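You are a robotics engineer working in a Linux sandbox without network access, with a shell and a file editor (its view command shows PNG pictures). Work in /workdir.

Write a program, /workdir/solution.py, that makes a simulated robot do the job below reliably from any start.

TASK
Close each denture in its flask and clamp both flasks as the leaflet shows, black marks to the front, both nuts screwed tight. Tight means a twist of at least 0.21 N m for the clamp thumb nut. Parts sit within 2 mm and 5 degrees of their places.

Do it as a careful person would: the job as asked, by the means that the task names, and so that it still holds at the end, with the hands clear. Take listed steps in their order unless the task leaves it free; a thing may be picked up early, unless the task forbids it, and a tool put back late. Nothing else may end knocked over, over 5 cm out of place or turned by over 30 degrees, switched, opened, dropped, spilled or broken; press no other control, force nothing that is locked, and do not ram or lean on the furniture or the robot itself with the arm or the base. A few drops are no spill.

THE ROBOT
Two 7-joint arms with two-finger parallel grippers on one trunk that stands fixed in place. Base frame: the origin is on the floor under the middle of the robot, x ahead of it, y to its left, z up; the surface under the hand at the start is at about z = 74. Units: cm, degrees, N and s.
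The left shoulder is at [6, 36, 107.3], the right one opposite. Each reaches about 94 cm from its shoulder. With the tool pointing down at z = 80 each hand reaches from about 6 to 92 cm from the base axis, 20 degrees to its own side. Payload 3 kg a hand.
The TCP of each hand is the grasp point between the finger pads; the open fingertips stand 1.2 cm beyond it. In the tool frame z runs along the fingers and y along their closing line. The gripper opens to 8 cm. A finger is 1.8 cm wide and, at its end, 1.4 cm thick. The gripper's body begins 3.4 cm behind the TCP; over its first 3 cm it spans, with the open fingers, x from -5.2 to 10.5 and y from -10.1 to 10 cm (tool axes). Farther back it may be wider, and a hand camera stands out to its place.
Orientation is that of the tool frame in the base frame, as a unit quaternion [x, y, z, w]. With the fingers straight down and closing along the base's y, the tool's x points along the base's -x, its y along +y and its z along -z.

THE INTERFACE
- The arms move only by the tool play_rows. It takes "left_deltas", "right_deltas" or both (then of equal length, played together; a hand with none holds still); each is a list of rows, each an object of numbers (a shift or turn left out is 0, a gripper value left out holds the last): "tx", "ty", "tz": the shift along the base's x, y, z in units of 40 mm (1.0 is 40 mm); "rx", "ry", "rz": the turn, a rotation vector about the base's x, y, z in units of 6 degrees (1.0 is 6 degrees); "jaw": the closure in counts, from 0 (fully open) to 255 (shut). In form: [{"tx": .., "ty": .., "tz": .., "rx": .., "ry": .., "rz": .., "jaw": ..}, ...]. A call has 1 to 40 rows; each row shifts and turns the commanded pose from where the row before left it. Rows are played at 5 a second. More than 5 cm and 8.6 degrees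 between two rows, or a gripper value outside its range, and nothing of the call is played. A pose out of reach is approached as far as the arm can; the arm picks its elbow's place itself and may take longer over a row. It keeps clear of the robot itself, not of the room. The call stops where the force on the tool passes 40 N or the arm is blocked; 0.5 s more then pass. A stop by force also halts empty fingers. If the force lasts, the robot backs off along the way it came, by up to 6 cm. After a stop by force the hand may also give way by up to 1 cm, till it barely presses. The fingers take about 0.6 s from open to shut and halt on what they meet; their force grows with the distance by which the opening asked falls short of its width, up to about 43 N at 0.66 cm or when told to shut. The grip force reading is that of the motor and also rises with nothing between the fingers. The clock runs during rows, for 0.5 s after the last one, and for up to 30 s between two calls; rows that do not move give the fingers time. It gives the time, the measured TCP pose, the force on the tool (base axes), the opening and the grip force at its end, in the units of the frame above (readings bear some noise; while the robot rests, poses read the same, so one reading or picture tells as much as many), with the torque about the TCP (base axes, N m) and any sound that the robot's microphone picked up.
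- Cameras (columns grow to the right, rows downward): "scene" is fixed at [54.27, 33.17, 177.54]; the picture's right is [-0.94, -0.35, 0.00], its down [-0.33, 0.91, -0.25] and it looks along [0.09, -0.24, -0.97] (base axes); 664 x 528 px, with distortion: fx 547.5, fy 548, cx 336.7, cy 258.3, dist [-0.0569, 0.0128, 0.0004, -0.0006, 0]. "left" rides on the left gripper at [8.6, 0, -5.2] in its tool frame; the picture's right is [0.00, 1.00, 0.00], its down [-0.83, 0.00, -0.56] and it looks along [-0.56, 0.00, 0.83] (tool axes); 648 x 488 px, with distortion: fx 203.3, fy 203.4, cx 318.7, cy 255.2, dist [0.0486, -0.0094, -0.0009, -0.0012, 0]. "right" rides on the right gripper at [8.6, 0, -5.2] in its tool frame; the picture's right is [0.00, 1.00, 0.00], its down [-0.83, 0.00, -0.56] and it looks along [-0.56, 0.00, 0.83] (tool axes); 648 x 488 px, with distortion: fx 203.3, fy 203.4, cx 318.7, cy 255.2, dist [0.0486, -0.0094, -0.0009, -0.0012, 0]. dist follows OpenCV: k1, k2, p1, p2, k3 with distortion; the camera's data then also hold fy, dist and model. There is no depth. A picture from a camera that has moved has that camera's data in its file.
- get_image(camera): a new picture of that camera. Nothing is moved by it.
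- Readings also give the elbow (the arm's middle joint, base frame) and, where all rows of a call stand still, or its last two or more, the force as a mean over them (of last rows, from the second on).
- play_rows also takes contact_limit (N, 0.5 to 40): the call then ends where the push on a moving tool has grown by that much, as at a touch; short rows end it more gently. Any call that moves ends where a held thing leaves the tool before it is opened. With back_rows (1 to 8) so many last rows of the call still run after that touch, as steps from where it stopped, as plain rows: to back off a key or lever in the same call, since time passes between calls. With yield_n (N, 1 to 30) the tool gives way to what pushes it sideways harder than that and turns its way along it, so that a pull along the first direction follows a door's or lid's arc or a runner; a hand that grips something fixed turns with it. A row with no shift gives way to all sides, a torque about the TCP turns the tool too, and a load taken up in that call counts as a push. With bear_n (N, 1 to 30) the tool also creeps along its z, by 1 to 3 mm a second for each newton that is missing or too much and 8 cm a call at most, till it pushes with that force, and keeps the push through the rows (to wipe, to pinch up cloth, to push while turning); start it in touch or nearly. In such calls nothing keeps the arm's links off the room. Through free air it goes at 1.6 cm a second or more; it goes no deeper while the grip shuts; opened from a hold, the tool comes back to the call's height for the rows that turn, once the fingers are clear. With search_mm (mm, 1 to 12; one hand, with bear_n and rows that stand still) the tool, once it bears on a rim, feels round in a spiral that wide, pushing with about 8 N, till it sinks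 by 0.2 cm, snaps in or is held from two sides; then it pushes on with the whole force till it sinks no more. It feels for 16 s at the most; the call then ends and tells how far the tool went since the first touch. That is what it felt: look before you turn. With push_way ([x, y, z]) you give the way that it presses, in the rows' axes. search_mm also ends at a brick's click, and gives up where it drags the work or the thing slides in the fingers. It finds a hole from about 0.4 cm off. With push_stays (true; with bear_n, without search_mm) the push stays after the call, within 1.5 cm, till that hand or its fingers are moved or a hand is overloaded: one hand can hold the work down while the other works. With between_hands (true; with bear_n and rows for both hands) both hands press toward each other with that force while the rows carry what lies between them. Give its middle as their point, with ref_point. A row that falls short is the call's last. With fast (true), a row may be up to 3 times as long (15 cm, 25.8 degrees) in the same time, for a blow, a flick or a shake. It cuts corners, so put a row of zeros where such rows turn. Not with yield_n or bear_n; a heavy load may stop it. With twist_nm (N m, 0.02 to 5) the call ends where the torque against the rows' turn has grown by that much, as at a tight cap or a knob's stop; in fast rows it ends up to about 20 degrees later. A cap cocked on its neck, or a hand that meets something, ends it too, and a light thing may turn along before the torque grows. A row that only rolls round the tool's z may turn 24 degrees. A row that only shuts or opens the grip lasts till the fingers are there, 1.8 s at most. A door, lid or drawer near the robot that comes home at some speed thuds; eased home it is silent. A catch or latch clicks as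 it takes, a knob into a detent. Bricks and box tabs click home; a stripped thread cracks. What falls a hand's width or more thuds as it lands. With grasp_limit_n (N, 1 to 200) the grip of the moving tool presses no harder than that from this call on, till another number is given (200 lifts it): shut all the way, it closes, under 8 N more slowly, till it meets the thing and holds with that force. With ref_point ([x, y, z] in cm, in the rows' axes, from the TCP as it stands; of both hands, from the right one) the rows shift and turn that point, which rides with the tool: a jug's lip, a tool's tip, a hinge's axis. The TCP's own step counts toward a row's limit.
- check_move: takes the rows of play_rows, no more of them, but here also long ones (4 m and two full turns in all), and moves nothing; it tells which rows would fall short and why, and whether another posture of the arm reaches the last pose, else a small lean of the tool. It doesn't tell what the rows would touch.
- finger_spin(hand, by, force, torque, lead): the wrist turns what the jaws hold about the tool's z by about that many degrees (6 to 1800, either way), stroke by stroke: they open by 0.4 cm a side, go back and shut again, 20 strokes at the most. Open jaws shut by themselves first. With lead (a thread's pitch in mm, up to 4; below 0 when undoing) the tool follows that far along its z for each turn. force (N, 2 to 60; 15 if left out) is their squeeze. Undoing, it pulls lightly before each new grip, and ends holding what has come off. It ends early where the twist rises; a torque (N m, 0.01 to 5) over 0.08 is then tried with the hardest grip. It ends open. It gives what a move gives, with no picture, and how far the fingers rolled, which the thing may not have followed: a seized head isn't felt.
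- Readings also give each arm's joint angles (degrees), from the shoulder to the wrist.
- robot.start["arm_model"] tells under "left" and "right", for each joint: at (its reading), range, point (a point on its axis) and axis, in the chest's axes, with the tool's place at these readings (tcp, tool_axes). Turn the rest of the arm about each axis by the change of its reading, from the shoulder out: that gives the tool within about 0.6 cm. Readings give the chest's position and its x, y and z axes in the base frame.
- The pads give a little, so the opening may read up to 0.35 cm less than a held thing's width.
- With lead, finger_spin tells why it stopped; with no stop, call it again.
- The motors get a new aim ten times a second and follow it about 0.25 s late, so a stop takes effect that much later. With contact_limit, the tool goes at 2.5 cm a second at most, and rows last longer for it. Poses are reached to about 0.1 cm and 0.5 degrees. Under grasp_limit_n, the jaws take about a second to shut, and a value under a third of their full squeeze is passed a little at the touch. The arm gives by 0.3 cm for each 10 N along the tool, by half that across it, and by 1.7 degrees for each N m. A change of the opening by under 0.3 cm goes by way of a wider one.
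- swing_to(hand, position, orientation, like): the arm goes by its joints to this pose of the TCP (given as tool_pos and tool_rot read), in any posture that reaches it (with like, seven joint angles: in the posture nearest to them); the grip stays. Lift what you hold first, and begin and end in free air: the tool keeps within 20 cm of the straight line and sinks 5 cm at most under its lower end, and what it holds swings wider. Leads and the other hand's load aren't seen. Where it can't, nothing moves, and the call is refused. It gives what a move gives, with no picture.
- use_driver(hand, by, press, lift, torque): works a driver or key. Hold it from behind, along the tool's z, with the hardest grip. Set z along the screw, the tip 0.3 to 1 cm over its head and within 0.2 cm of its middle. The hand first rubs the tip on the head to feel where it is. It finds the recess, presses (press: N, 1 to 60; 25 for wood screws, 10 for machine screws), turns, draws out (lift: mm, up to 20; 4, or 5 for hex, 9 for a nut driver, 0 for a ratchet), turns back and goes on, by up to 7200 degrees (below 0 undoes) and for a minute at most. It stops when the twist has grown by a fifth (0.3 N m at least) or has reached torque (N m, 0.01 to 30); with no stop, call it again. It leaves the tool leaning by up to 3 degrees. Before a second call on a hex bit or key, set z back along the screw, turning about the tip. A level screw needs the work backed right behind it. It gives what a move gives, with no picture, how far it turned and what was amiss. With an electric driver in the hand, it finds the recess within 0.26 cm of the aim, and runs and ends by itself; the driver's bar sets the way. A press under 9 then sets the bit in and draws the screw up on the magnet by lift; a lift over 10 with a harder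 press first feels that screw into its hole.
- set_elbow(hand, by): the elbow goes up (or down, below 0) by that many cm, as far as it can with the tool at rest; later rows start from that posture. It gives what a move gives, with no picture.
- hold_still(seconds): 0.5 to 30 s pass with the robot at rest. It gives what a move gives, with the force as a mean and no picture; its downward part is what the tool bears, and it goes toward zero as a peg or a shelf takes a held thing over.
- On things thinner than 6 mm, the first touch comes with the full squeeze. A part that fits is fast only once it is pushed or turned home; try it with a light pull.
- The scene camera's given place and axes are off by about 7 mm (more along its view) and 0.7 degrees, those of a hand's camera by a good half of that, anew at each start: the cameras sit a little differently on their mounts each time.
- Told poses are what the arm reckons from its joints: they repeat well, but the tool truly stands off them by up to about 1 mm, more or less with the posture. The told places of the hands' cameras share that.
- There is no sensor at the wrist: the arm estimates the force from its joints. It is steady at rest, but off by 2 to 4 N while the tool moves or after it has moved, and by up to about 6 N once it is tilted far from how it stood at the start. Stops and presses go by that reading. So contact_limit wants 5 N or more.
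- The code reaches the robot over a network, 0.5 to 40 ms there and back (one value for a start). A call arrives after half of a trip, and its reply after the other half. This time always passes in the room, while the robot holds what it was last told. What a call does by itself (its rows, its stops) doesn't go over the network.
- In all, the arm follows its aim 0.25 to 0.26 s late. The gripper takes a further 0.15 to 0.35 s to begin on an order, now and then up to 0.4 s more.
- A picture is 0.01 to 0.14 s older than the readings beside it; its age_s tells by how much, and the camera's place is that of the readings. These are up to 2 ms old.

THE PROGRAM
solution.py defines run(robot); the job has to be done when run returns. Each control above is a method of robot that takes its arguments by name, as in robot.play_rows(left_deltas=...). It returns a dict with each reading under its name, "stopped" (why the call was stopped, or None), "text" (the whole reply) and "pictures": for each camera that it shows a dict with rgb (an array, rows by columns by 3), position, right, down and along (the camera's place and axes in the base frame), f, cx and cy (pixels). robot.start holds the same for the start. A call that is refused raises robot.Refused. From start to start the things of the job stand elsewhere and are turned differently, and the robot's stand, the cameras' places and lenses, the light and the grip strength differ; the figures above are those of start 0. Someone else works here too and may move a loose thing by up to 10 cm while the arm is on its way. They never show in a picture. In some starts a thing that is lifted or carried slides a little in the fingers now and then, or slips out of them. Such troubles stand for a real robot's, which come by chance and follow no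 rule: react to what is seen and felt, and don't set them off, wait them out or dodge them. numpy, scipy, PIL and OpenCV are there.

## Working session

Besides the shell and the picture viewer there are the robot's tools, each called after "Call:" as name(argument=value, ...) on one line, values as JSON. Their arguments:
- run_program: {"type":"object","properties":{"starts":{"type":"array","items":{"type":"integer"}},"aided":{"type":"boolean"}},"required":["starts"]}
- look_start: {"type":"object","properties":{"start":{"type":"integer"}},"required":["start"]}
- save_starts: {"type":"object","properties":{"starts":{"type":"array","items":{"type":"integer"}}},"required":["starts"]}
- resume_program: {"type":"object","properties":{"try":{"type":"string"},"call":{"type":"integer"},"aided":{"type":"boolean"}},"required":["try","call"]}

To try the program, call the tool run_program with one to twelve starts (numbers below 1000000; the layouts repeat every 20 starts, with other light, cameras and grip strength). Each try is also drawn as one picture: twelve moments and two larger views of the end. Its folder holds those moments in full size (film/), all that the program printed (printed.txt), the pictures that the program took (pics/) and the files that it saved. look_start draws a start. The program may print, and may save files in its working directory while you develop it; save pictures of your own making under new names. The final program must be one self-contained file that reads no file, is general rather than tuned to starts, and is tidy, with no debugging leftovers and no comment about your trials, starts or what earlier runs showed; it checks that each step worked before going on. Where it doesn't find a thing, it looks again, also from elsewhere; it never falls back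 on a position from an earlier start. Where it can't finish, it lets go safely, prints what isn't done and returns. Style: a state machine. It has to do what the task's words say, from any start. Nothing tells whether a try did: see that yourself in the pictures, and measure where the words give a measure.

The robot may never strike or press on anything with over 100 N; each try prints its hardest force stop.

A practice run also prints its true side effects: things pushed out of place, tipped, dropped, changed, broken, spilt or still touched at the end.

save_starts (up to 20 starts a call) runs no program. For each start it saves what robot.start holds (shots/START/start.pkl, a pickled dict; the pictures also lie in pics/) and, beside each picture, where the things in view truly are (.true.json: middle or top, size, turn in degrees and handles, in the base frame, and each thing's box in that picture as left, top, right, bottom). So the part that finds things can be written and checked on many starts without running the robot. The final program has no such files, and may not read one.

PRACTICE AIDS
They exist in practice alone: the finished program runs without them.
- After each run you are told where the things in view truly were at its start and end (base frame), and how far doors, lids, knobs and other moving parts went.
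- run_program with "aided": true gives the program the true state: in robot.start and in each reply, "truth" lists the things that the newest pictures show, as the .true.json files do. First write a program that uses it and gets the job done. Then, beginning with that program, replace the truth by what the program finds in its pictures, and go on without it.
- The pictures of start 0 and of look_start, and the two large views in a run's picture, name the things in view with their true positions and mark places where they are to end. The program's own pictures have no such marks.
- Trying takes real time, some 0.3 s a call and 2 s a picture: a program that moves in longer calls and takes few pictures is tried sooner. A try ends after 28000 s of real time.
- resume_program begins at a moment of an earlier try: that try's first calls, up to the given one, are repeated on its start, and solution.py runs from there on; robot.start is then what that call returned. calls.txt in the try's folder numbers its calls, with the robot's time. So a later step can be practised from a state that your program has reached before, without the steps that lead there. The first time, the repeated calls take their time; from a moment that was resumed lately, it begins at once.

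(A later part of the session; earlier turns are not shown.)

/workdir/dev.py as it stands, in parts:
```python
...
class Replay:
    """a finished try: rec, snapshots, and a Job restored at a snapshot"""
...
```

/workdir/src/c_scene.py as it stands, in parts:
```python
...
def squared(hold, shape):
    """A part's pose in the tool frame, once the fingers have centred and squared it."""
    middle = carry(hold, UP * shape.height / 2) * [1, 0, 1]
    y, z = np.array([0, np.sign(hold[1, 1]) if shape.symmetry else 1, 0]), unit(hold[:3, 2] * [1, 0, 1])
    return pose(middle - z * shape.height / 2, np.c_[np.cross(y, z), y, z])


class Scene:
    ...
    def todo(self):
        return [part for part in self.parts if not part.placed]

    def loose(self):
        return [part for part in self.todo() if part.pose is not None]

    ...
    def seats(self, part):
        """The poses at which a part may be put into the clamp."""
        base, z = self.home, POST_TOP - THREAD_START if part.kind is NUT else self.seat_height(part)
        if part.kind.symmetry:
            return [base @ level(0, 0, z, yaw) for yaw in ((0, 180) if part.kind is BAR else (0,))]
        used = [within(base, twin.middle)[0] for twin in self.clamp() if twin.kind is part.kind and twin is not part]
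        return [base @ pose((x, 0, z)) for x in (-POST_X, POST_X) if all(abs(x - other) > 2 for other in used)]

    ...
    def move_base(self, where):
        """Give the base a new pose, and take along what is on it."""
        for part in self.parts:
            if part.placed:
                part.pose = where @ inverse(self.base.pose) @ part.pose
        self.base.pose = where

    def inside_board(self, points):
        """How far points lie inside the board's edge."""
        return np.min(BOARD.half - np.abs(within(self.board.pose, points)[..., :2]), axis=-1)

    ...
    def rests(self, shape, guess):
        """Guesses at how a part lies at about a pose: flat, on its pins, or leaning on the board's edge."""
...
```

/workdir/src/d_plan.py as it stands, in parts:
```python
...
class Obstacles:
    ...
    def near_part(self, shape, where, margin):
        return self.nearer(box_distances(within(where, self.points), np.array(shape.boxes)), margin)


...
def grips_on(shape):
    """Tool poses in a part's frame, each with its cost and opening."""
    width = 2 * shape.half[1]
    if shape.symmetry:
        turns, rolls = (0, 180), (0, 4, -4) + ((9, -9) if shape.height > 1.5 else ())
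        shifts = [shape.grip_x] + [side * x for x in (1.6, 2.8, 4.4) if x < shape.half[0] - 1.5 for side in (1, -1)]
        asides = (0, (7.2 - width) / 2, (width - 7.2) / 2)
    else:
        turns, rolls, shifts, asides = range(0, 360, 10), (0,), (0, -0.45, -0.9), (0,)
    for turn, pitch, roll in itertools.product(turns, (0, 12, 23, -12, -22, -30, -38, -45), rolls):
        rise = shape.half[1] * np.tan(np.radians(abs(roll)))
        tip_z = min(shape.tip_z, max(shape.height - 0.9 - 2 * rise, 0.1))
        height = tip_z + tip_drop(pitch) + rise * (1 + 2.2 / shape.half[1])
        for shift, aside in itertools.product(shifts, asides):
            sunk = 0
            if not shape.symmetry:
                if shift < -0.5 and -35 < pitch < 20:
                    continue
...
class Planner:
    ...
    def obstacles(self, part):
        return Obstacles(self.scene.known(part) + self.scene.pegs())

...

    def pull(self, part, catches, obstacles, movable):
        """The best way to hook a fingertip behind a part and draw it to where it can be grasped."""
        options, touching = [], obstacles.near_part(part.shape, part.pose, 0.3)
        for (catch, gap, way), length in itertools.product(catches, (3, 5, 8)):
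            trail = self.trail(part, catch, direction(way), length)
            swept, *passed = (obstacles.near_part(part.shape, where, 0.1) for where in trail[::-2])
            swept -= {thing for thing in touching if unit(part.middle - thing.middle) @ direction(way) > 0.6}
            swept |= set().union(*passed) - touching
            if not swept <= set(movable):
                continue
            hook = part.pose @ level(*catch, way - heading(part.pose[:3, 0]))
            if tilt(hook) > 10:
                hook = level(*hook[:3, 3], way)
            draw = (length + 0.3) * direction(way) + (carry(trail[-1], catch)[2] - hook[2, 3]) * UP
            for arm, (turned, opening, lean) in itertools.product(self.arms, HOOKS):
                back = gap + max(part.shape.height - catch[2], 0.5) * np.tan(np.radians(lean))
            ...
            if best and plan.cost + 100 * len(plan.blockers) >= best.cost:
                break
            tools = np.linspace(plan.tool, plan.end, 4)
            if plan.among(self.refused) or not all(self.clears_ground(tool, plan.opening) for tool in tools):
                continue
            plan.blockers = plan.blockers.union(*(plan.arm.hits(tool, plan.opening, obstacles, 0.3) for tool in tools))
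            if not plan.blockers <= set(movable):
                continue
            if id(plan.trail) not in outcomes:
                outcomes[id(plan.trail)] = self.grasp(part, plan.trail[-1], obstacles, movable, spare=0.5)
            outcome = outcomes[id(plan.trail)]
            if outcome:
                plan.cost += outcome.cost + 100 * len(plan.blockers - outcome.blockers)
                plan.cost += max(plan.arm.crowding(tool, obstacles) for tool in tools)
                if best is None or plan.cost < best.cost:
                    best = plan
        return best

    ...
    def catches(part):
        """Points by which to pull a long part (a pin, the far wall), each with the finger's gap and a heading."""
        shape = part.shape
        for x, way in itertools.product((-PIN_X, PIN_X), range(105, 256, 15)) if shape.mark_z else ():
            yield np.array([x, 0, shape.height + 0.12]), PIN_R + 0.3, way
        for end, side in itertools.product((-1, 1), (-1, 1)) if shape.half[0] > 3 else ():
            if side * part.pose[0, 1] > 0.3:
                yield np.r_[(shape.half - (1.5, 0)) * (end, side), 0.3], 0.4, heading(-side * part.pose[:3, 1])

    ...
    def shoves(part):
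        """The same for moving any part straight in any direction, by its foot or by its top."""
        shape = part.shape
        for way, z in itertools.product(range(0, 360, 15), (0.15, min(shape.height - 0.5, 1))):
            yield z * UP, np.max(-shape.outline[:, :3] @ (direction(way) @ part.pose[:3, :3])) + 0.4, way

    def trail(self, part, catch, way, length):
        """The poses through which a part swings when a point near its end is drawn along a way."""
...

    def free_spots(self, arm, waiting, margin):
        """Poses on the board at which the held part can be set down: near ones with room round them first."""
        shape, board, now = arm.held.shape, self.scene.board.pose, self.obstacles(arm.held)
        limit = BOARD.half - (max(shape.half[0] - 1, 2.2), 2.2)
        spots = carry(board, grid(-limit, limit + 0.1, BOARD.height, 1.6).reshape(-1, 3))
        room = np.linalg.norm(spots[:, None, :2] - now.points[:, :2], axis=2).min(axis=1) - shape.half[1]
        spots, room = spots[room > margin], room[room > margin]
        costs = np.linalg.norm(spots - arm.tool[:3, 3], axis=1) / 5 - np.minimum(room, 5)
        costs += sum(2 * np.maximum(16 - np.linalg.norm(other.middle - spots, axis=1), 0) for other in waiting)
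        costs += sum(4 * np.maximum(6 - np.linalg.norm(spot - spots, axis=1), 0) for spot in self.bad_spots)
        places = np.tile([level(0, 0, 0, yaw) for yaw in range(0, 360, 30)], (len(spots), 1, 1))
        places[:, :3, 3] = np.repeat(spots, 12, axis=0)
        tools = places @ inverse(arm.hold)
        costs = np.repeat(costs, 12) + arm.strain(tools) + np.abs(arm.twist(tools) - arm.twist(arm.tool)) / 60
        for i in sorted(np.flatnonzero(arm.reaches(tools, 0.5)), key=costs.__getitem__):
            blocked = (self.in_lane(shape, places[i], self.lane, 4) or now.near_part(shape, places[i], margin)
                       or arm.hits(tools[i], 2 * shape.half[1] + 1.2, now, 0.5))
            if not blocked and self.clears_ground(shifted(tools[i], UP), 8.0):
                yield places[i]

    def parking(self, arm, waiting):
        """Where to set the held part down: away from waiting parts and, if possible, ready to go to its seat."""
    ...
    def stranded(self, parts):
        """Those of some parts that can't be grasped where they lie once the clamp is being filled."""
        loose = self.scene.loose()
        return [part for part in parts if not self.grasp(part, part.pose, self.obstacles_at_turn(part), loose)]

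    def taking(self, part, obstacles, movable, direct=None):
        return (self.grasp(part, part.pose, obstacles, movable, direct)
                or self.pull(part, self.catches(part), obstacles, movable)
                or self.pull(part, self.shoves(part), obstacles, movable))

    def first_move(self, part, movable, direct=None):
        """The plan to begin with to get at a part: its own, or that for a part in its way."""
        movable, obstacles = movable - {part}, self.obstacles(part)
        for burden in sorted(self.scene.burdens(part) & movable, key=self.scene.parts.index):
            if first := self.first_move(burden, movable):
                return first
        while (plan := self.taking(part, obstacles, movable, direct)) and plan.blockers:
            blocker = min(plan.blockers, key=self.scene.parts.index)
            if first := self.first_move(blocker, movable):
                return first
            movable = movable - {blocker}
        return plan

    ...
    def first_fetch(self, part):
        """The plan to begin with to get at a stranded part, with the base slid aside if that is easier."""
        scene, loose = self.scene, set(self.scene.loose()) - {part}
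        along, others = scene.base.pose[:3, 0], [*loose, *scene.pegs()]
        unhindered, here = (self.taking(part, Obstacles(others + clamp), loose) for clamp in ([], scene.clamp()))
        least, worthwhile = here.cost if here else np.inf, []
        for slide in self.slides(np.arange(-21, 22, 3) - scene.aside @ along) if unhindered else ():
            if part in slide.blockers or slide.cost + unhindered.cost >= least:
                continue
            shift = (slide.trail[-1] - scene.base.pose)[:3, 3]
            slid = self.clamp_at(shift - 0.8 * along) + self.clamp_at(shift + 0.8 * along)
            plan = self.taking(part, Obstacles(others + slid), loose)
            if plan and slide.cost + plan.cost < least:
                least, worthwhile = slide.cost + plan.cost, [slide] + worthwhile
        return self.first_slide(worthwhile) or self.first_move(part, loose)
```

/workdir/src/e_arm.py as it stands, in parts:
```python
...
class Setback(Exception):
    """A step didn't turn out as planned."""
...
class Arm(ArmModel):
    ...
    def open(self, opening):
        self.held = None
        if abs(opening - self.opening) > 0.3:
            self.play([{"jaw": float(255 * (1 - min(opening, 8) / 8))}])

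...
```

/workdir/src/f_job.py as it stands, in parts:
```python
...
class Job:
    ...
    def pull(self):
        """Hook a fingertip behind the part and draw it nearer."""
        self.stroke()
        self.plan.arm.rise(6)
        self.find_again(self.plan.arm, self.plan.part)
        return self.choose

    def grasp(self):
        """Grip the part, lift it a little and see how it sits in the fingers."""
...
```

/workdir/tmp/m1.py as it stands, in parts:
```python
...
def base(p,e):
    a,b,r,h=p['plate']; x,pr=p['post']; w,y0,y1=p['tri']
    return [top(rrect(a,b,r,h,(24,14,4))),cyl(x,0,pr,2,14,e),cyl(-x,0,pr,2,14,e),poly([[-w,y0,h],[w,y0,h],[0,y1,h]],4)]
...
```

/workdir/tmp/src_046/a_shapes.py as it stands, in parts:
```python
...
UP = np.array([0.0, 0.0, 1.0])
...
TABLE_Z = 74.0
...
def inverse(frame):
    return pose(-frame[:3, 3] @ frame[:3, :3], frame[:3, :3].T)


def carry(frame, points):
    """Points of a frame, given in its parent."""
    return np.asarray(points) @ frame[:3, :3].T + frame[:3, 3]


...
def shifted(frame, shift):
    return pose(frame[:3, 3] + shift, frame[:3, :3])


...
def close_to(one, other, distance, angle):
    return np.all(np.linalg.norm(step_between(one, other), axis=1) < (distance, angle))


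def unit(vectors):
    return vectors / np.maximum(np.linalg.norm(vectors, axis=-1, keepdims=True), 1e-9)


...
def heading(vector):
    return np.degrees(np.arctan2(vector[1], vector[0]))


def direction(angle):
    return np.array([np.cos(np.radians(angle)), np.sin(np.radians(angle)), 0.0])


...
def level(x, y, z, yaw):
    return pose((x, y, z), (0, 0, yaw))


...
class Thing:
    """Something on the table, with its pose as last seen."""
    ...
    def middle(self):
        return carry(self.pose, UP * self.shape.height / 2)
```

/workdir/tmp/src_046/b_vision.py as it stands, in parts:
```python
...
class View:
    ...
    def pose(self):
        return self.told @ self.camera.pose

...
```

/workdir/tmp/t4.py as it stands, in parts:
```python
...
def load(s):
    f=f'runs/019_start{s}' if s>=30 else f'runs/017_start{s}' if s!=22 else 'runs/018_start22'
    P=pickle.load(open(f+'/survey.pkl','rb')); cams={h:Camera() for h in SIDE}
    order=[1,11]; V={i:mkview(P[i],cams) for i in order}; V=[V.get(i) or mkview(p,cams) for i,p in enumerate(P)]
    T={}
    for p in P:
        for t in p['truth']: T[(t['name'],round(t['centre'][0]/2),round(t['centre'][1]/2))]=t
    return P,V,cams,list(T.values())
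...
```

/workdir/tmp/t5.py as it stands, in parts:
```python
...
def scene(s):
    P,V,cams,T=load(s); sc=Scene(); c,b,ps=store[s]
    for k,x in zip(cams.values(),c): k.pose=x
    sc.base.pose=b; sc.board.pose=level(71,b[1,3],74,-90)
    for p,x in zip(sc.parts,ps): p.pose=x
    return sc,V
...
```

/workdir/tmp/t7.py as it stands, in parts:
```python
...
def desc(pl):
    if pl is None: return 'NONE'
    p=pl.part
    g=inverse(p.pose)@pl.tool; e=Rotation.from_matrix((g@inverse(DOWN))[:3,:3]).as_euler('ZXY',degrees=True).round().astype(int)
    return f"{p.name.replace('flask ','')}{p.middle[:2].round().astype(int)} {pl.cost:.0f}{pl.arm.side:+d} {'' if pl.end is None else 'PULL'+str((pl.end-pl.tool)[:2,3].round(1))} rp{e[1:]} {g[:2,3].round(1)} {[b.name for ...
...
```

```bash
cd /workdir && cat src/e_arm.py; grep -n "^BOTTOM\|^RING\|^COVER\|^BAR\|^SPRING\|^NUT\|^DENTURE\|^PIN_\|^BOARD\|^TABLE\|^POST" -A1 src/a_shapes.py
```

```text
# -------------------------------------------------------------------------------------------- arms

TOUCH_N, STROKE_N = 6, 32


class Setback(Exception):
    """A step didn't turn out as planned."""


def row(shift=(0, 0, 0), turn=(0, 0, 0)):
    return dict(zip(("tx", "ty", "tz", "rx", "ry", "rz"), np.r_[np.divide(shift, 4), np.divide(turn, 6)].tolist()))


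PAUSE = [row()] * 3


class Arm(ArmModel):
    """One arm with its gripper and camera, driven in terms of tool poses."""

    def __init__(self, robot, hand):
        super().__init__(hand, robot.start)
        self.robot, self.hand, self.reading = robot, hand, robot.start
        self.camera = Camera()
        self.rest = pose((66, 46 * self.side, 101)) @ DOWN
        self.held = None    # the thing in the fingers
        self.hold = None    # its pose in the tool frame
        self.meant = None   # that pose as the grasp should have left it

    @property
    def tool(self):
        turn = Rotation.from_quat(self.reading[f"{self.hand}_tool_rot"])
        return pose(self.reading[f"{self.hand}_tool_pos"], turn.as_matrix())

    @property
    def opening(self):
        return self.reading[f"{self.hand}_width"]

    @property
    def wound_up(self):
        """Whether the shoulder's joints have drifted far round, which cuts the arm's reach."""
        return np.any(np.abs(self.reading[f"{self.hand}_joint angles"])[[0, 2]] > (70, 40))

    def unwind(self):
        """Get back to a posture like the first, as far as the robot finds a way."""
        with contextlib.suppress(self.robot.Refused):
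            self.reading = self.robot.set_elbow(hand=self.hand, by=20)
        with contextlib.suppress(self.robot.Refused):
            if self.wound_up:
                self.reading = self.robot.swing_to(hand=self.hand, position=self.reading[f"{self.hand}_tool_pos"],
                                                   orientation=self.reading[f"{self.hand}_tool_rot"],
                                                   like=self.robot.start[f"{self.hand}_joint angles"])

    def rows(self, goals):
        return [row(*step_between(a, b)) for leg in itertools.pairwise([self.tool, *goals])
                for a, b in itertools.pairwise(self.route(*leg))]

    def call(self, rows, **options):
        self.reading = self.robot.play_rows(**{f"{self.hand}_deltas": rows}, **options)
        return self.reading["stopped"]

    def play(self, rows, **options):
        """Play rows and see that the load stays in the fingers; gives whether they ended at a touch."""
        for first in range(0, len(rows), 40):
            stopped = self.call(rows[first:first + 40], **options)
            if self.held and not self.holds():
                raise Setback(f"the {self.held.name} isn't in the fingers as it should be")
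            if stopped and "as was asked" not in stopped:
                raise Setback(f"the {self.hand} arm {stopped}")
            if "leant on" in self.reading["text"]:
                raise Setback(f"the {self.hand} arm touched something")
            if stopped:
                return True
        return False

    def can_move(self, *goals):
        """Whether the robot itself reckons that it gets to the last of some poses by way of the others."""
        rows = [row(*step_between(a, b)) for leg in itertools.pairwise([self.tool, *goals])
                for a, b in itertools.pairwise(self.route(*leg, step=20, turn=30))]
        text = self.robot.check_move(**{f"{self.hand}_deltas": rows})["text"]
        return not text.partition(" (")[0].endswith(f" {len(rows)}")

    def move(self, *goals, **options):
        self.play(self.rows(goals), **options)
        if not close_to(self.tool, goals[-1], 1, 5):
            raise Setback(f"the {self.hand} arm didn't get there")

    def trim(self, goal):
        """Go to a pose and steer out what is left of the error."""
        self.move(goal)
        for _ in range(6):
            error = step_between(self.tool, goal)
            wide = np.abs(error) > [(0.04, 0.04, 0.2), (0.4, 0.4, 0.25)]
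            if not wide.any():
                break
            self.play([row(*(0.6 * error * wide))])
        if not close_to(self.tool, goal, 0.3, 2):
            raise Setback(f"the {self.hand} arm doesn't reach")

    def feel(self, shift, step=0.15, limit=TOUCH_N):
        """Shift the tool gently; gives whether it touched something on the way."""
        count = int(np.linalg.norm(shift) / step) + 1
        return self.play([row(shift / count)] * count, contact_limit=limit)

    def lower(self, z, step=0.15, limit=TOUCH_N):
        return self.feel((z - self.tool[2, 3]) * UP, step, limit)

    def search(self):
        """Bear down lightly and feel round till the held part sinks."""
        self.call(PAUSE, bear_n=8, search_mm=5, push_way=[0, 0, -1])

    def sink(self, goal, rolled):
        """Lower the held part till the tool is at a pose, feeling round if need be; gives whether it got there."""
        shape, z = self.held.shape, goal[2, 3]
        seated = 0.6 * shape.sinks
        doubtful = seated if shape is DENTURE else 0.12 if rolled else 0.4 * shape.sinks
        self.lower(z - 0.6)
        for _ in range(2):
            before = self.tool[2, 3]
            if before > z + doubtful:
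                self.search()
            if not z + shape.sinks < self.tool[2, 3] < before - 0.2:
                break
            self.lower(z - 0.6)
        return self.tool[2, 3] < z + seated and np.linalg.norm((self.tool - goal)[:2, 3]) < 0.55

    def rise(self, height):
        count = int(height / 1.5) + 1
        self.play([row(UP * height / count)] * count)

    def open(self, opening):
        self.held = None
        if abs(opening - self.opening) > 0.3:
            self.play([{"jaw": float(255 * (1 - min(opening, 8) / 8))}])

    def grip(self, thing):
        """Shut the fingers on a thing at its known pose."""
        self.held, self.hold = thing, inverse(self.tool) @ thing.pose
        self.meant = squared(self.hold, thing.shape)
        self.play([{"jaw": 255}], grasp_limit_n=thing.shape.squeeze)

    def holds(self):
        """Whether the fingers' opening fits the thing that should be in them."""
        return bool(self.held) and abs(self.opening - 2 * self.held.shape.half[1]) < 0.5

    def release(self):
        self.open(self.opening + 1.2)

    def look(self):
        self.play(PAUSE)
        picture = self.robot.get_image(camera=self.hand)["pictures"][self.hand]
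        return View(picture, self.camera, self.tool, self.opening)

    def spin(self, angle):
        """Screw on the nut between the fingers; gives whether it got tight."""
        self.held = None
        self.reading = self.robot.finger_spin(hand=self.hand, by=angle, force=15, torque=NUT_TORQUE,
                                              lead=10 * THREAD_PITCH * np.sign(angle).item())
        return "rose to the torque" in self.reading["text"]
17:TABLE_Z = 74.0
18:BOARD_Z = TABLE_Z + 0.8
19:POST_X, POST_R, POST_TOP = 6.2, 0.39, 16.5
20:PIN_X, PIN_R, PIN_HEIGHT = 3.8, 0.33, 0.6
21-THREAD_PITCH, THREAD_START = 0.125, 0.47
22:NUT_TORQUE = 0.3    # N m, safely over the 0.21 that counts as tight
23-
--
277:BOARD = Shape(rounded(34.5, 15, 1.2, 0, step=1.5), 0.8)
278-PEG = Shape(circle(0.4, 0), 1.2, symmetry=0)
--
281:BOTTOM = Shape(FLASK, 2.0, {"inner": rounded(3.27, 2.53, 0.89, 2.0), "cavity": chain(CAVITY, 2.0)}, mark_z=1.2)
282:RING = Shape(FLASK, 2.2, {"inner": rounded(3.12, 2.46, 0.74, 2.15)}, mark_z=1.0, tip_z=0.6)
283:COVER = Shape(FLASK, 1.0, mark_z=0.45, tip_z=0.15)
284:DENTURE = DentureShape(chain(ARCH, 0.02, 0.25), 1.6, {"back": chain([(1.3, 2.0), (-1.3, 2.0)], 0.32, 0.25)},
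285-                       symmetry=360, squeeze=20, grip_x=0.1, sinks=0.4, widest_z=0.3)
286:BAR = Shape(rounded(7.6, 2.4, 1.26, 0), 1.0,
287-            {"holes": np.vstack([circle(r, 0.97, side * x) for x, r in ((POST_X, 0.43), (PIN_X, 0.38))
--
289:SPRING = Shape(circle(0.84, 0.1), 2.2, {"bore": circle(0.52, 2.1)}, symmetry=0, tip_z=0.7, squeeze=20, bevel=0.13)
290:NUT = Shape(circle(1.58, 0.1), 1.6, {"insert": circle(0.65, 1.6)}, symmetry=0, tip_z=0.2, squeeze=20, bevel=0.15,
291-            sinks=THREAD_START)
```

```bash
cd /workdir && cp -r src tmp/src_048 && cat > tmp/a.py <<'E'
from tmp.ed import ed
ed('d','''            trail = self.trail(part, catch, direction(way), length)
''','''            trail = self.trail(part, catch, direction(way), length)
            if self.climbs(part, trail):
                continue
''','''    def free_spots(self''','''    def climbs(self, part, trail):
        """Whether a trail would take a part that lies on the table against the board's edge."""
        depths = [self.scene.inside_board(carry(where, part.shape.outline[:, :3])).max() for where in trail]
        return part.pose[2, 3] < TABLE_Z + 0.2 and max(depths) > 0.3

    def free_spots(self''','range(105, 256, 15)','range(90, 271, 15)','(0, 12, 23, -12, -22, -30, -38, -45)','(0, 12, 18, 23, -12, -22, -30, -38, -45)')
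E
./py tmp/a.py; cat > tmp/a.py <<'E'
from tmp.t7 import *
R=Replay('048_start74')
for n in (543,570,744,865):
    k=[x for x in R.snaps if x[1]=='choose' and x[0]<=n][-1]
    j=R.job(k[0],'choose'); sc=j.scene; pl=j.planner; p=sc.todo()[0]
    for it in range(3):
        t0=time.time(); S=pl.stranded([p]); g=pl.first_fetch(p) if S else pl.first_move(p,set(sc.loose()),False)
        print(n,p.pose[:2,3],round(heading(p.pose[:3,0])),desc(g),round(time.time()-t0))
        if not g or g.end is None or g.part is not p: break
        p.pose=g.trail[-1]
E
./py tmp/a.py
```

```text
543 [91.67 19.23] 149 NONE 8
570 [90.71 20.7 ] 143 NONE 8
744 [90.74 22.01] 148 silver cover[91 22] 81+1 PULL[-0.9 -3.2] rp[ 0 30] [ 4.4 -1.9]  1
744 [90.53 20.81] 175 silver cover[91 21] 35+1  rp[ 0 38] [ 2.8 -0. ]  0
865 [90.76 22.48] 150 silver cover[91 22] 62+1  rp[ -4 -18] [ 2.8 -0.7]  0
```

```bash
cd /workdir && cat > tmp/mv.py <<'E'
from tmp.t7 import *
def cases_moved(seed):
    rng=np.random.default_rng(seed); out=[]
    for s in range(20,40):
        sc,pl=mk(s); S=pl.stranded(sc.loose())
        for k,p in enumerate(sc.parts):
            ob=pl.obstacles(p)
            for rep in range(2):
              for t in range(30):
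                g=level(*(p.pose[:3,3]+rng.uniform(3,9)*direction(rng.uniform(0,360))),heading(p.pose[:3,0])+rng.uniform(-40,40))
                w=sc.rests(p.shape,g)[-1][0]
                if ob.near_part(p.shape,w,.4) or min(np.linalg.norm(w[:3,3]+UP*.8-(6,y,107.3)) for y in(36,-36))>94: continue
                out.append((s,k,p in S,w)); break
    return out
def setup(s,k,early,w):
    sc,pl=mk(s); p=sc.parts[k]; p.pose=w
    if not early:
        for q in sc.parts[:k]: q.pose=sc.seats(q)[0]; q.placed=True
    return sc,pl,p
def solve(sc,pl,p,extra=None):
    out=[]
    for it in range(12):
        S=pl.stranded([p]); pl.lane=[sc.base.pose,sc.home] if sc.aside.any() else []
        g=pl.first_fetch(p) if S else pl.first_move(p,set(sc.loose()),False)
        if not g and extra: g=extra(pl,p); out.append('X')
        if not g: return False,out
        q=g.part
        if q is sc.base:
            d=(g.end-g.tool)[:3,3]; d=d-unit(d)*1.4; h=sc.home; sc.move_base(shifted(sc.base.pose,d)); sc.aside=(sc.base.pose-h)[:3,3]; sc.aside=sc.aside*(np.linalg.norm(sc.aside)>1.5); out.append(f'SLIDE{d[1]:+.0f}'); continue
        if g.end is not None: out.append(f'PULL{g.cost:.0f}'+'*'*(q is not p)); q.pose=g.trail[-1]; continue
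        if q is p: return True,out
        a=g.arm; a.held=q; a.tool=g.tool; a.hold=squared(inverse(g.tool)@q.pose,q.shape); q.pose=pl.parking(a,[p]); out.append('park')
    return False,out
if __name__=='__main__':
    import os
    if sys.argv[1]=='make': C=cases_moved(0); pickle.dump(C,open('tmp/mv.pkl','wb')); print(len(C)); sys.exit()
    C=pickle.load(open('tmp/mv.pkl','rb'))
    for i in eval(sys.argv[1]):
        if C[i][3][0,3]<70: continue
        sc,pl,p=setup(*C[i]); t0=time.time(); m=p.middle[:2]; y=heading(p.pose[:3,0]); ok,out=solve(sc,pl,p,getattr(Planner,'last_resort',None))
        if out or not ok: print(i,'ok' if ok else 'FAIL',C[i][:3],p.name,m.round(1),round(y),'by',sc.board.pose[1,3],' '.join(out),f't{time.time()-t0:.0f}',flush=True)
E
time ./py tmp/mv.py make; (timeout 560 ./py tmp/mv.py 'range(0,len(C),2)' > tmp/mv0.txt 2>&1 &) ; timeout 500 ./py tmp/mv.py 'range(1,len(C),2)' > tmp/mv1.txt 2>&1; cat tmp/mv0.txt tmp/mv1.txt | sort -n | grep -c " ok "; cat tmp/mv0.txt tmp/mv1.txt | sort -n | grep -v " ok "; tail -qn1 tmp/mv0.txt tmp/mv1.txt
```

```text
518
20
41 FAIL (21, 7, True) silver flask cover [ 90.4 -11.2] 96 by 8.5  t3
71 FAIL (22, 9, False) yellow spring [85.2 -8.6] -115 by -1.5  t10
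95 FAIL (23, 8, True) blue press bar [86.4  7.3] 65 by 3.5  t31
139 FAIL (25, 4, False) silver flask bottom [ 84.4 -28.8] -14 by 8.5  t9
203 FAIL (27, 11, False) black nut [86.8 -4. ] -121 by 3.5  t4
277 FAIL (30, 9, False) yellow spring [ 87.8 -13.4] 153 by -1.5  t3
214 ok (28, 3, True) brass flask cover [86.  -0.9] -128 by -1.5 park park SLIDE-18 PULL63 t147
285 ok (31, 0, True) brass flask bottom [87.3 -4.5] 125 by 3.5 SLIDE+9 PULL62 t29
real	0m44.327s
user	0m44.291s
sys	0m0.028s
```

```bash
cd /workdir && cat > tmp/a.py <<'E'
from tmp.ed import ed
ed('d','''    def pull(self, part, catches, obstacles, movable):
        """The best way to hook a fingertip behind a part and draw it to where it can be grasped."""''',
'''    def pull(self, part, catches, obstacles, movable, twice):
        """The best way to hook a fingertip behind a part and draw it to where it can be grasped, or drawn again."""''',
'''            if id(plan.trail) not in outcomes:
                outcomes[id(plan.trail)] = self.grasp(part, plan.trail[-1], obstacles, movable, spare=0.5)
''','''            if id(plan.trail) not in outcomes:
                drawn = Thing(part.name, part.shape, pose=plan.trail[-1])
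                outcomes[id(plan.trail)] = (self.grasp(drawn, drawn.pose, obstacles, movable, spare=0.5)
                                            or twice and self.taking(drawn, obstacles, movable))
''','''    def taking(self, part, obstacles, movable, direct=None):
        return (self.grasp(part, part.pose, obstacles, movable, direct)
                or self.pull(part, self.catches(part), obstacles, movable)
                or self.pull(part, self.shoves(part), obstacles, movable))

    def first_move(self, part, movable, direct=None):''','''    def taking(self, part, obstacles, movable, direct=None, twice=False):
        return (self.grasp(part, part.pose, obstacles, movable, direct)
                or self.pull(part, self.catches(part), obstacles, movable, twice)
                or self.pull(part, self.shoves(part), obstacles, movable, twice))

    def first_move(self, part, movable, direct=None, twice=False):''',
'self.taking(part, obstacles, movable, direct)) and','self.taking(part, obstacles, movable, direct, twice)) and',
'or self.first_move(part, loose)','or self.first_move(part, loose) or self.first_move(part, loose, twice=True)')
E
./py tmp/a.py; cat > tmp/a.py <<'E'
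from tmp.t7 import *
R=Replay('048_start74')
for n in (543,570):
    k=[x for x in R.snaps if x[1]=='choose' and x[0]<=n][-1]
    j=R.job(k[0],'choose'); sc=j.scene; pl=j.planner; p=sc.todo()[0]
    for it in range(4):
        t0=time.time(); S=pl.stranded([p]); g=pl.first_fetch(p) if S else pl.first_move(p,set(sc.loose()),False)
        print(n,p.pose[:2,3],round(heading(p.pose[:3,0])),desc(g),round(time.time()-t0),flush=True)
        if not g or g.end is None or g.part is not p: break
        p.pose=g.trail[-1]
E
pkill -f tmp/mv.py; (timeout 560 ./py tmp/a.py > tmp/mv0.txt 2>&1 &) ; timeout 560 ./py tmp/mv.py '41,71,139,203,277,95'; cat tmp/mv0.txt
```

```text
41 FAIL (21, 7, True) silver flask cover [ 90.4 -11.2] 96 by 8.5  t19
71 FAIL (22, 9, False) yellow spring [85.2 -8.6] -115 by -1.5  t16
139 FAIL (25, 4, False) silver flask bottom [ 84.4 -28.8] -14 by 8.5  t37
203 FAIL (27, 11, False) black nut [86.8 -4. ] -121 by 3.5  t5
277 FAIL (30, 9, False) yellow spring [ 87.8 -13.4] 153 by -1.5  t5
95 FAIL (23, 8, True) blue press bar [86.4  7.3] 65 by 3.5  t40
543 [91.67 19.23] 149 silver cover[92 19] 86+1 PULL[-0.9  3.2] rp[ 0 41] [5.  2.6]  9
543 [90.27 21.33] 134 silver cover[90 21] 52+1  rp[  0 -23] [2.8 0.7]  0
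570 [90.71 20.7 ] 143 silver cover[91 21] 113+1 PULL[-0.9 -3.2] rp[ 0 30] [ 4.6 -1.9]  12
570 [90.65 19.44] 170 silver cover[91 19] 66+1  rp[ 4 45] [ 1.6 -0.7]  0
```

```bash
cd /workdir && cat > tmp/a.py <<'E'
from tmp.ed import ed
ed('f','''            part.pose = None
            raise Setback(f"the {part.name} isn't where it was")
''','''            if not close_to(before, self.unseen, 0.5, 360):
                part.pose, self.unseen = None, before
                raise Setback(f"the {part.name} isn't where it was")
            part.pose = before    # a survey has since found it there again, so it only shows badly from here
''','''        self.tries = Counter()
''','''        self.unseen = pose()    # where a close look last missed a part
        self.tries = Counter()
''','MOST_MOVES = 10 ','MOST_MOVES = 14 ')
E
./py tmp/a.py; cat resume; ./resume 048_start74 494
```

```text
#!/bin/bash
# resume RUN N [state] : debug build that starts from the snapshot after N calls
cd /workdir; ./build >/dev/null
./py - "$@" >> solution.py <<'P'
import sys,glob,pickle
d=sorted(glob.glob('/workdir/runs/'+sys.argv[1]))[-1]; n=int(sys.argv[2]); rec,snaps=pickle.load(open(d+'/rec.pkl','rb'))
c=[x for x in snaps if x[0]==n]; want=sys.argv[3] if len(sys.argv)>3 else None
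k,name,st=([x for x in c if x[1]==want] or c)[-1]
s=pickle.load(open('/workdir/shots/0/start.pkl','rb'))
for a in st['arms']: a[4].pop('truth',0); a[4].pop('text',0); a[4].pop('arm_model',0)
print(f"_RESUME = '{pickle.dumps((want or name,st)).hex()}'\n_START = '{pickle.dumps({'arm_model':s['arm_model']}).hex()}'")
print(d,k,want or name,file=sys.stderr)
P/workdir/runs/048_start74 494 recover
```

Call:
resume_program(try="048_start74", call=494, aided=true)

```text
start 74: the program ran to its end; ended at 2395 s after 750 calls; force stops 0; side effects: none; picture: runs/049_start74/film.png
truly, at the start (base frame, cm): brass flask bottom middle [77.3, 27.2, 76.1], turned 31.0 degrees; pink denture middle [73.5, 36.0, 75.6], turned -90.0 degrees; brass flask ring middle [63.5, 37.0, 76.2], turned -90.0 degrees; brass flask cover middle [75.7, -7.1, 75.6], turned -85.0 degrees; silver flask bottom middle [61.3, 12.1, 76.1], turned 83.0 degrees; red denture middle [73.5, -19.0, 75.6], turned -90.0 degrees; silver flask ring middle [56.5, -16.9, 76.2], turned 39.0 degrees; silver flask cover middle [86.9, 14.2, 75.5], turned 113.0 degrees; blue press bar middle [53.5, -0.6, 74.5], turned 89.0 degrees; yellow clamp spring middle [65.4, -5.7, 75.9], turned 129.0 degrees; yellow clamp spring middle [87.5, 3.0, 75.1], turned -134.0 degrees; clamp thumb nut middle [83.8, -6.4, 75.6], turned 80.0 degrees; clamp thumb nut middle [82.3, -16.3, 75.6], turned -146.0 degrees; grey parts board middle [71.0, 8.5, 75.0], turned -90.0 degrees; flask clamp base middle [74.0, 8.5, 83.0], turned -90.0 degrees; teal t-shirt middle [68.6, -45.0, 78.5], its own corners (two of the hem, then the upper outer ends) [[73.0, -31.4, 74.6], [70.5, -45.0, 74.5], [60.9, -36.4, 74.7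], [76.5, -38.0, 74.5]], the middle of its top edge [67.7, -58.9, 75.3], 13% lying open
truly, at the end (base frame, cm): brass flask bottom middle [73.6, 8.7, 77.8], turned -91.0 degrees; brass flask ring middle [73.6, 8.7, 79.9], turned -91.0 degrees; brass flask cover middle [73.5, 8.7, 81.5], turned -91.0 degrees; silver flask bottom middle [73.5, 8.7, 83.0], turned -91.0 degrees; silver flask ring middle [73.5, 8.7, 85.1], turned -91.0 degrees; silver flask cover middle [73.6, 8.7, 86.7], turned -91.0 degrees; blue press bar middle [73.6, 8.7, 87.4], turned 89.0 degrees; yellow clamp spring middle [73.7, 14.9, 89.0], turned 143.0 degrees; yellow clamp spring middle [73.5, 2.6, 89.0], turned -28.0 degrees; clamp thumb nut middle [73.7, 14.9, 90.9], turned -3.0 degrees; clamp thumb nut middle [73.6, 2.5, 90.9], turned 12.0 degrees; teal t-shirt middle [68.6, -45.0, 78.5], its own corners (two of the hem, then the upper outer ends) [[73.0, -31.4, 74.6], [70.5, -45.0, 74.5], [60.9, -36.4, 74.7], [76.5, -38.0, 74.5]], the middle of its top edge [67.7, -58.9, 75.3], 13% lying open; folded teal t-shirt middle [75.1, 60.3, 76.9], turned -89.0 degrees; grey laundry basket middle [81.5, -45.0, 76.5], turned -90.0 degrees; folded teal t-shirt middle [75.7, 60.7, 74.9], turned -91.0 degrees; teal t-shirt middle [93.6, -45.0, 78.5], its own corners (two of the hem, then the upper outer ends) [[96.0, -30.9, 74.6], [95.4, -44.8, 74.5], [84.8, -37.6, 74.7], [100.4, -37.0, 74.5]], the middle of its top edge [94.6, -59.0, 75.3], 13% lying open
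Setback: the silver flask cover isn't where it was
Setback: the blue press bar isn't in the fingers as it should be
Setback: the blue press bar isn't in the fingers as it should be
Setback: the black nut isn't in the fingers as it should be
No way to get at the black nut
Both flasks are closed and clamped.
```

```bash
cd /workdir && ./lg 049_start74 150 | grep -v "hold \[\|lower touch"
```

```text
 0 recover cpu1
 2 survey cpu1
 49 CHOOSE silver cover [91.6 19.2 74.5] c86 left PULL[-0.9 3.2] yrp[105. 0. 41.] [5. 2.6 2.6] o4.0 [] f3.6 
 53 SETBACK the silver cover isn't where it was
 53 recover cpu16
 55 survey cpu16
 101 CHOOSE silver cover [91.7 19.2 74.5] c86 left PULL[-0.9 3.2] yrp[105. 0. 41.] [5. 2.6 2.6] o4.0 [] f3.6 
 105 pull cpu29
 113 CHOOSE silver cover [91.2 20.1 74.5] c96 left PULL[0. 5.3] yrp[180. -0. 30.] [2.7 1.7 2.6] o0.0 [] f0.0 
 119 pull cpu31
 133 CHOOSE silver cover [91.2 21.3 74.5] c95 left PULL[0. 5.3] yrp[-180. -0. 30.] [2.5 1.5 2.6] o0.0 [] f0.0 
 136 pull cpu33
 149 CHOOSE silver cover [91.1 21.9 74.5] c85 left PULL[0. 3.3] yrp[180. -0. 30.] [2.4 1.4 2.6] o0.0 [] f0.0 
 152 pull cpu36
 166 CHOOSE silver cover [91. 23.1 74.5] c77 left PULL[0. 3.3] yrp[180. -0. 30.] [2.3 1.3 2.6] o0.0 [] f0.0 
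 169 pull cpu38
 177 CHOOSE silver cover [90.9 23.8 74.5] c53 left yrp[128. 4. 45.] [ 1.6 -0.7 1.9] o8.0 [] f0.0 
 192 park cpu39
 200 CHOOSE silver cover [77.4 36.4 75.3] c4 left yrp[88. 0. 0.] [-0.4 -0. 1.3] o7.4 [] direct f0.0 
 200 find_front cpu39
 207 CHOOSE silver cover [77.4 36.4 75.3] c4 left yrp[88. 0. 0.] [-0.4 -0. 1.3] o7.4 [] direct f3.0 
 239 CHECK True silver cover [ 0.01 -0.09 -0.01 -0.02 0.03 -0.19] ERR [-0.06 -0.04 -0.04] yaw -0.7 tilt 0.0/0
 241 CHOOSE blue press bar [53.4 -0.6 74.5] c70 right yrp[89. 0. -0.] [-0.4 -0. 2.1] o6.0 [] f0.0 
 258 park cpu40
 259 SETBACK the blue press bar isn't in the fingers as it should be
 259 recover cpu40
 262 survey cpu40
 267 MOVED blue press bar [[53.5, -0.6, 74.5], [53.4, -0.8, 76.2]] -> [55.5, -2.1, 75.2]
 310 CHECK True silver cover [-0.05 -0.08 -0.01 -0.13 0.03 0.41] ERR [-0.14 0.05 -0.04] yaw -0.4 tilt 0.1/0
 312 CHOOSE blue press bar [55.4 -2. 75.2] c3 left yrp[-68. 8. -3.] [0.4 0.1 1.3] o6.4 [] direct f0.0 
 328 SETBACK the blue press bar isn't in the fingers as it should be
 328 recover cpu44
 331 survey cpu44
 376 CHECK True silver cover [-0.05 -0.07 -0.01 -0.12 0.03 0.4 ] ERR [-0.13 0.06 -0.04] yaw -0.4 tilt 0.1/0
 378 CHOOSE blue press bar [55.4 -2. 75.2] c3 left yrp[-68. 8. -3.] [0.4 0.1 1.3] o6.4 [] direct f0.0 
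 407 CHECK True blue press bar [ 0.03 0. 0.06 0. -0.08 -0.6 ] ERR [-0.08 -0.01 0.03] yaw -0.2 tilt 0.1/0
 409 CHOOSE yellow spring [65.3 -5.6 75.9] c3 left yrp[-77. 0. 0.] [-0. -0. 1.9] o3.3 [] direct f0.0 
 434 CHECK True yellow spring [-0.11 -0.02 0.1 3.62 -4.48 -0.03] ERR [-0.11 0.17 0.06] yaw 0.0 tilt 5.8/0
 435 CHOOSE yellow spring [67.7 21.8 75.9] c3 left yrp[-57. -0. 0.] [0. 0. 1.9] o3.3 [] direct f0.0 
 457 CHECK True yellow spring [-0.04 0.09 -0.13 3.03 2.07 -0.01] ERR [-0. -0.06 -0.16] yaw -0.0 tilt 3.7/0
 459 CHOOSE black nut [ 82.2 -16.2 75.6] c5 right yrp[50. 0. -0.] [ 0. -0. 1.4] o4.7 [] direct f0.0 
 474 SETBACK the black nut isn't in the fingers as it should be
 474 recover cpu53
 477 survey cpu53
 482 MOVED clamp thumb nut [[82.3, -16.3, 75.6], [82.3, -16.3, 77.6]] -> [92.0, -21.3, 74.8]
 526 CHECK True yellow spring [-0.01 0. -0.01 0.01 0.02 0. ] ERR [-0.13 0.03 -0.04] yaw -0.0 tilt 0.0/0
 526 CHOOSE black nut [ 91.8 -21.2 74.8] c5 right yrp[50. 0. 0.] [-8.7 6.4 2.2] o4.7 [] direct f0.0 -> survey
 526 survey cpu61
 545 UNWIND set_elbow [-30.2, 14.6, 22.2, 109.7, -6.6, 57.0, -5.2] []
 575 CHECK True yellow spring [-0.03 -0.01 -0.04 0.01 0.01 -0.08] ERR [-0.13 0.03 -0.07] yaw -0.0 tilt 0.0/0
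 577 CHOOSE black nut [ 91.8 -21.2 74.8] c35 right yrp[157. -0. 38.] [-0.7 0.6 1.6] o4.7 [] f0.0 
 594 park cpu62
 602 CHOOSE black nut [ 83.8 -21.7 75.6] c6 right yrp[60. -0. 0.] [ 0. -0. 1.4] o4.7 [] direct f0.0 
 623 finger_spin ['fingers rolled: 360.0', 'strokes: 3']
 626 CHECK True black nut [ 0.02 0. -0.16 0. -0. 0.29] ERR [-0.13 0.02 -0.03] yaw -0.0 tilt 0.0/0
 627 CHOOSE black nut [83.7 -6.3 75.6] c25 right yrp[ 33. 0. -23.] [0. 0. 1.7] o4.7 [] f0.0 
 643 park cpu65
 652 CHOOSE black nut [72.5 -6.8 75.6] c6 left yrp[-70. 0. 0.] [-0. -0. 1.4] o4.7 [] direct f0.0 
 673 finger_spin ['fingers rolled: 360.0', 'strokes: 4']
 676 CHECK True black nut [ 0.08 0.07 -0.19 -0. -0. 0.07] ERR [ 0. -0.08 -0.06] yaw 0.0 tilt 0.0/0
 676 CHOOSE black nut [73.6 14.9 91.5] c6 left yrp[-70. -0. 0.] [ 21.8 -0.9 -14.5] o4.7 [] direct f0.0 -> tighten
 682 finger_spin ['fingers rolled: 600.0', 'strokes: 5']
 693 finger_spin ['fingers rolled: 600.0', 'strokes: 5']
 701 finger_spin ['fingers rolled: 600.0', 'strokes: 5']
 708 finger_spin ['fingers rolled: 600.0', 'strokes: 5']
 715 finger_spin ['fingers rolled: 600.0', 'strokes: 5']
 722 finger_spin ['fingers rolled: 600.0', 'strokes: 5']
 729 finger_spin ['fingers rolled: 474.0', 'strokes: 8', 'stopped: the twist at the wrist rose to the torque asked for']
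 741 finger_spin ['fingers rolled: 58.0', 'strokes: 2', 'stopped: the twist at the wrist rose to the torque asked for']
 748 finger_spin ['fingers rolled: 64.0', 'strokes: 2', 'stopped: the twist at the wrist rose to the torque asked for']
 749 finish cpu80
 750 end cpu80
```

```bash
cd /workdir && awk 'length>120{print FILENAME": "FNR}' src/[a-f]_*.py; ./build final; wc -l solution.py; head -30 solution.py; grep -n -i "truth\|debug\|pickle\|open(\|trial\|start [0-9]" solution.py; cp -r src tmp/src_050
```

```text
1977 solution.py
1977 solution.py
"""Close two dentures in their flasks and clamp the flasks, as the leaflet shows.

Lengths are in cm, angles in degrees and poses are 4 x 4 matrices in the base frame.  A part's own
frame lies in the middle of its foot, with x along it, z up and its front (the black mark) toward -y.
"""
import contextlib
import itertools
from collections import Counter
from dataclasses import dataclass, field

import cv2
import numpy as np
from scipy.spatial.transform import Rotation

UP = np.array([0.0, 0.0, 1.0])
SIDE = {"left": 1, "right": -1}
TABLE_Z = 74.0
BOARD_Z = TABLE_Z + 0.8
POST_X, POST_R, POST_TOP = 6.2, 0.39, 16.5
PIN_X, PIN_R, PIN_HEIGHT = 3.8, 0.33, 0.6
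THREAD_PITCH, THREAD_START = 0.125, 0.47
NUT_TORQUE = 0.3    # N m, safely over the 0.21 that counts as tight


# ---------------------------------------------------------------------------------------- geometry

def pose(position=(0, 0, 0), turn=(0, 0, 0)):
    """A pose from a position and a rotation vector or matrix."""
    result = np.eye(4)
    result[:3, :3] = turn if np.ndim(turn) == 2 else Rotation.from_rotvec(turn, degrees=True).as_matrix()
1551:    def open(self, opening):
1567:        self.open(self.opening + 1.2)
1651:            arm.open(opening)
1843:        taker.open(2 * part.kind.half[1] + 2)
```

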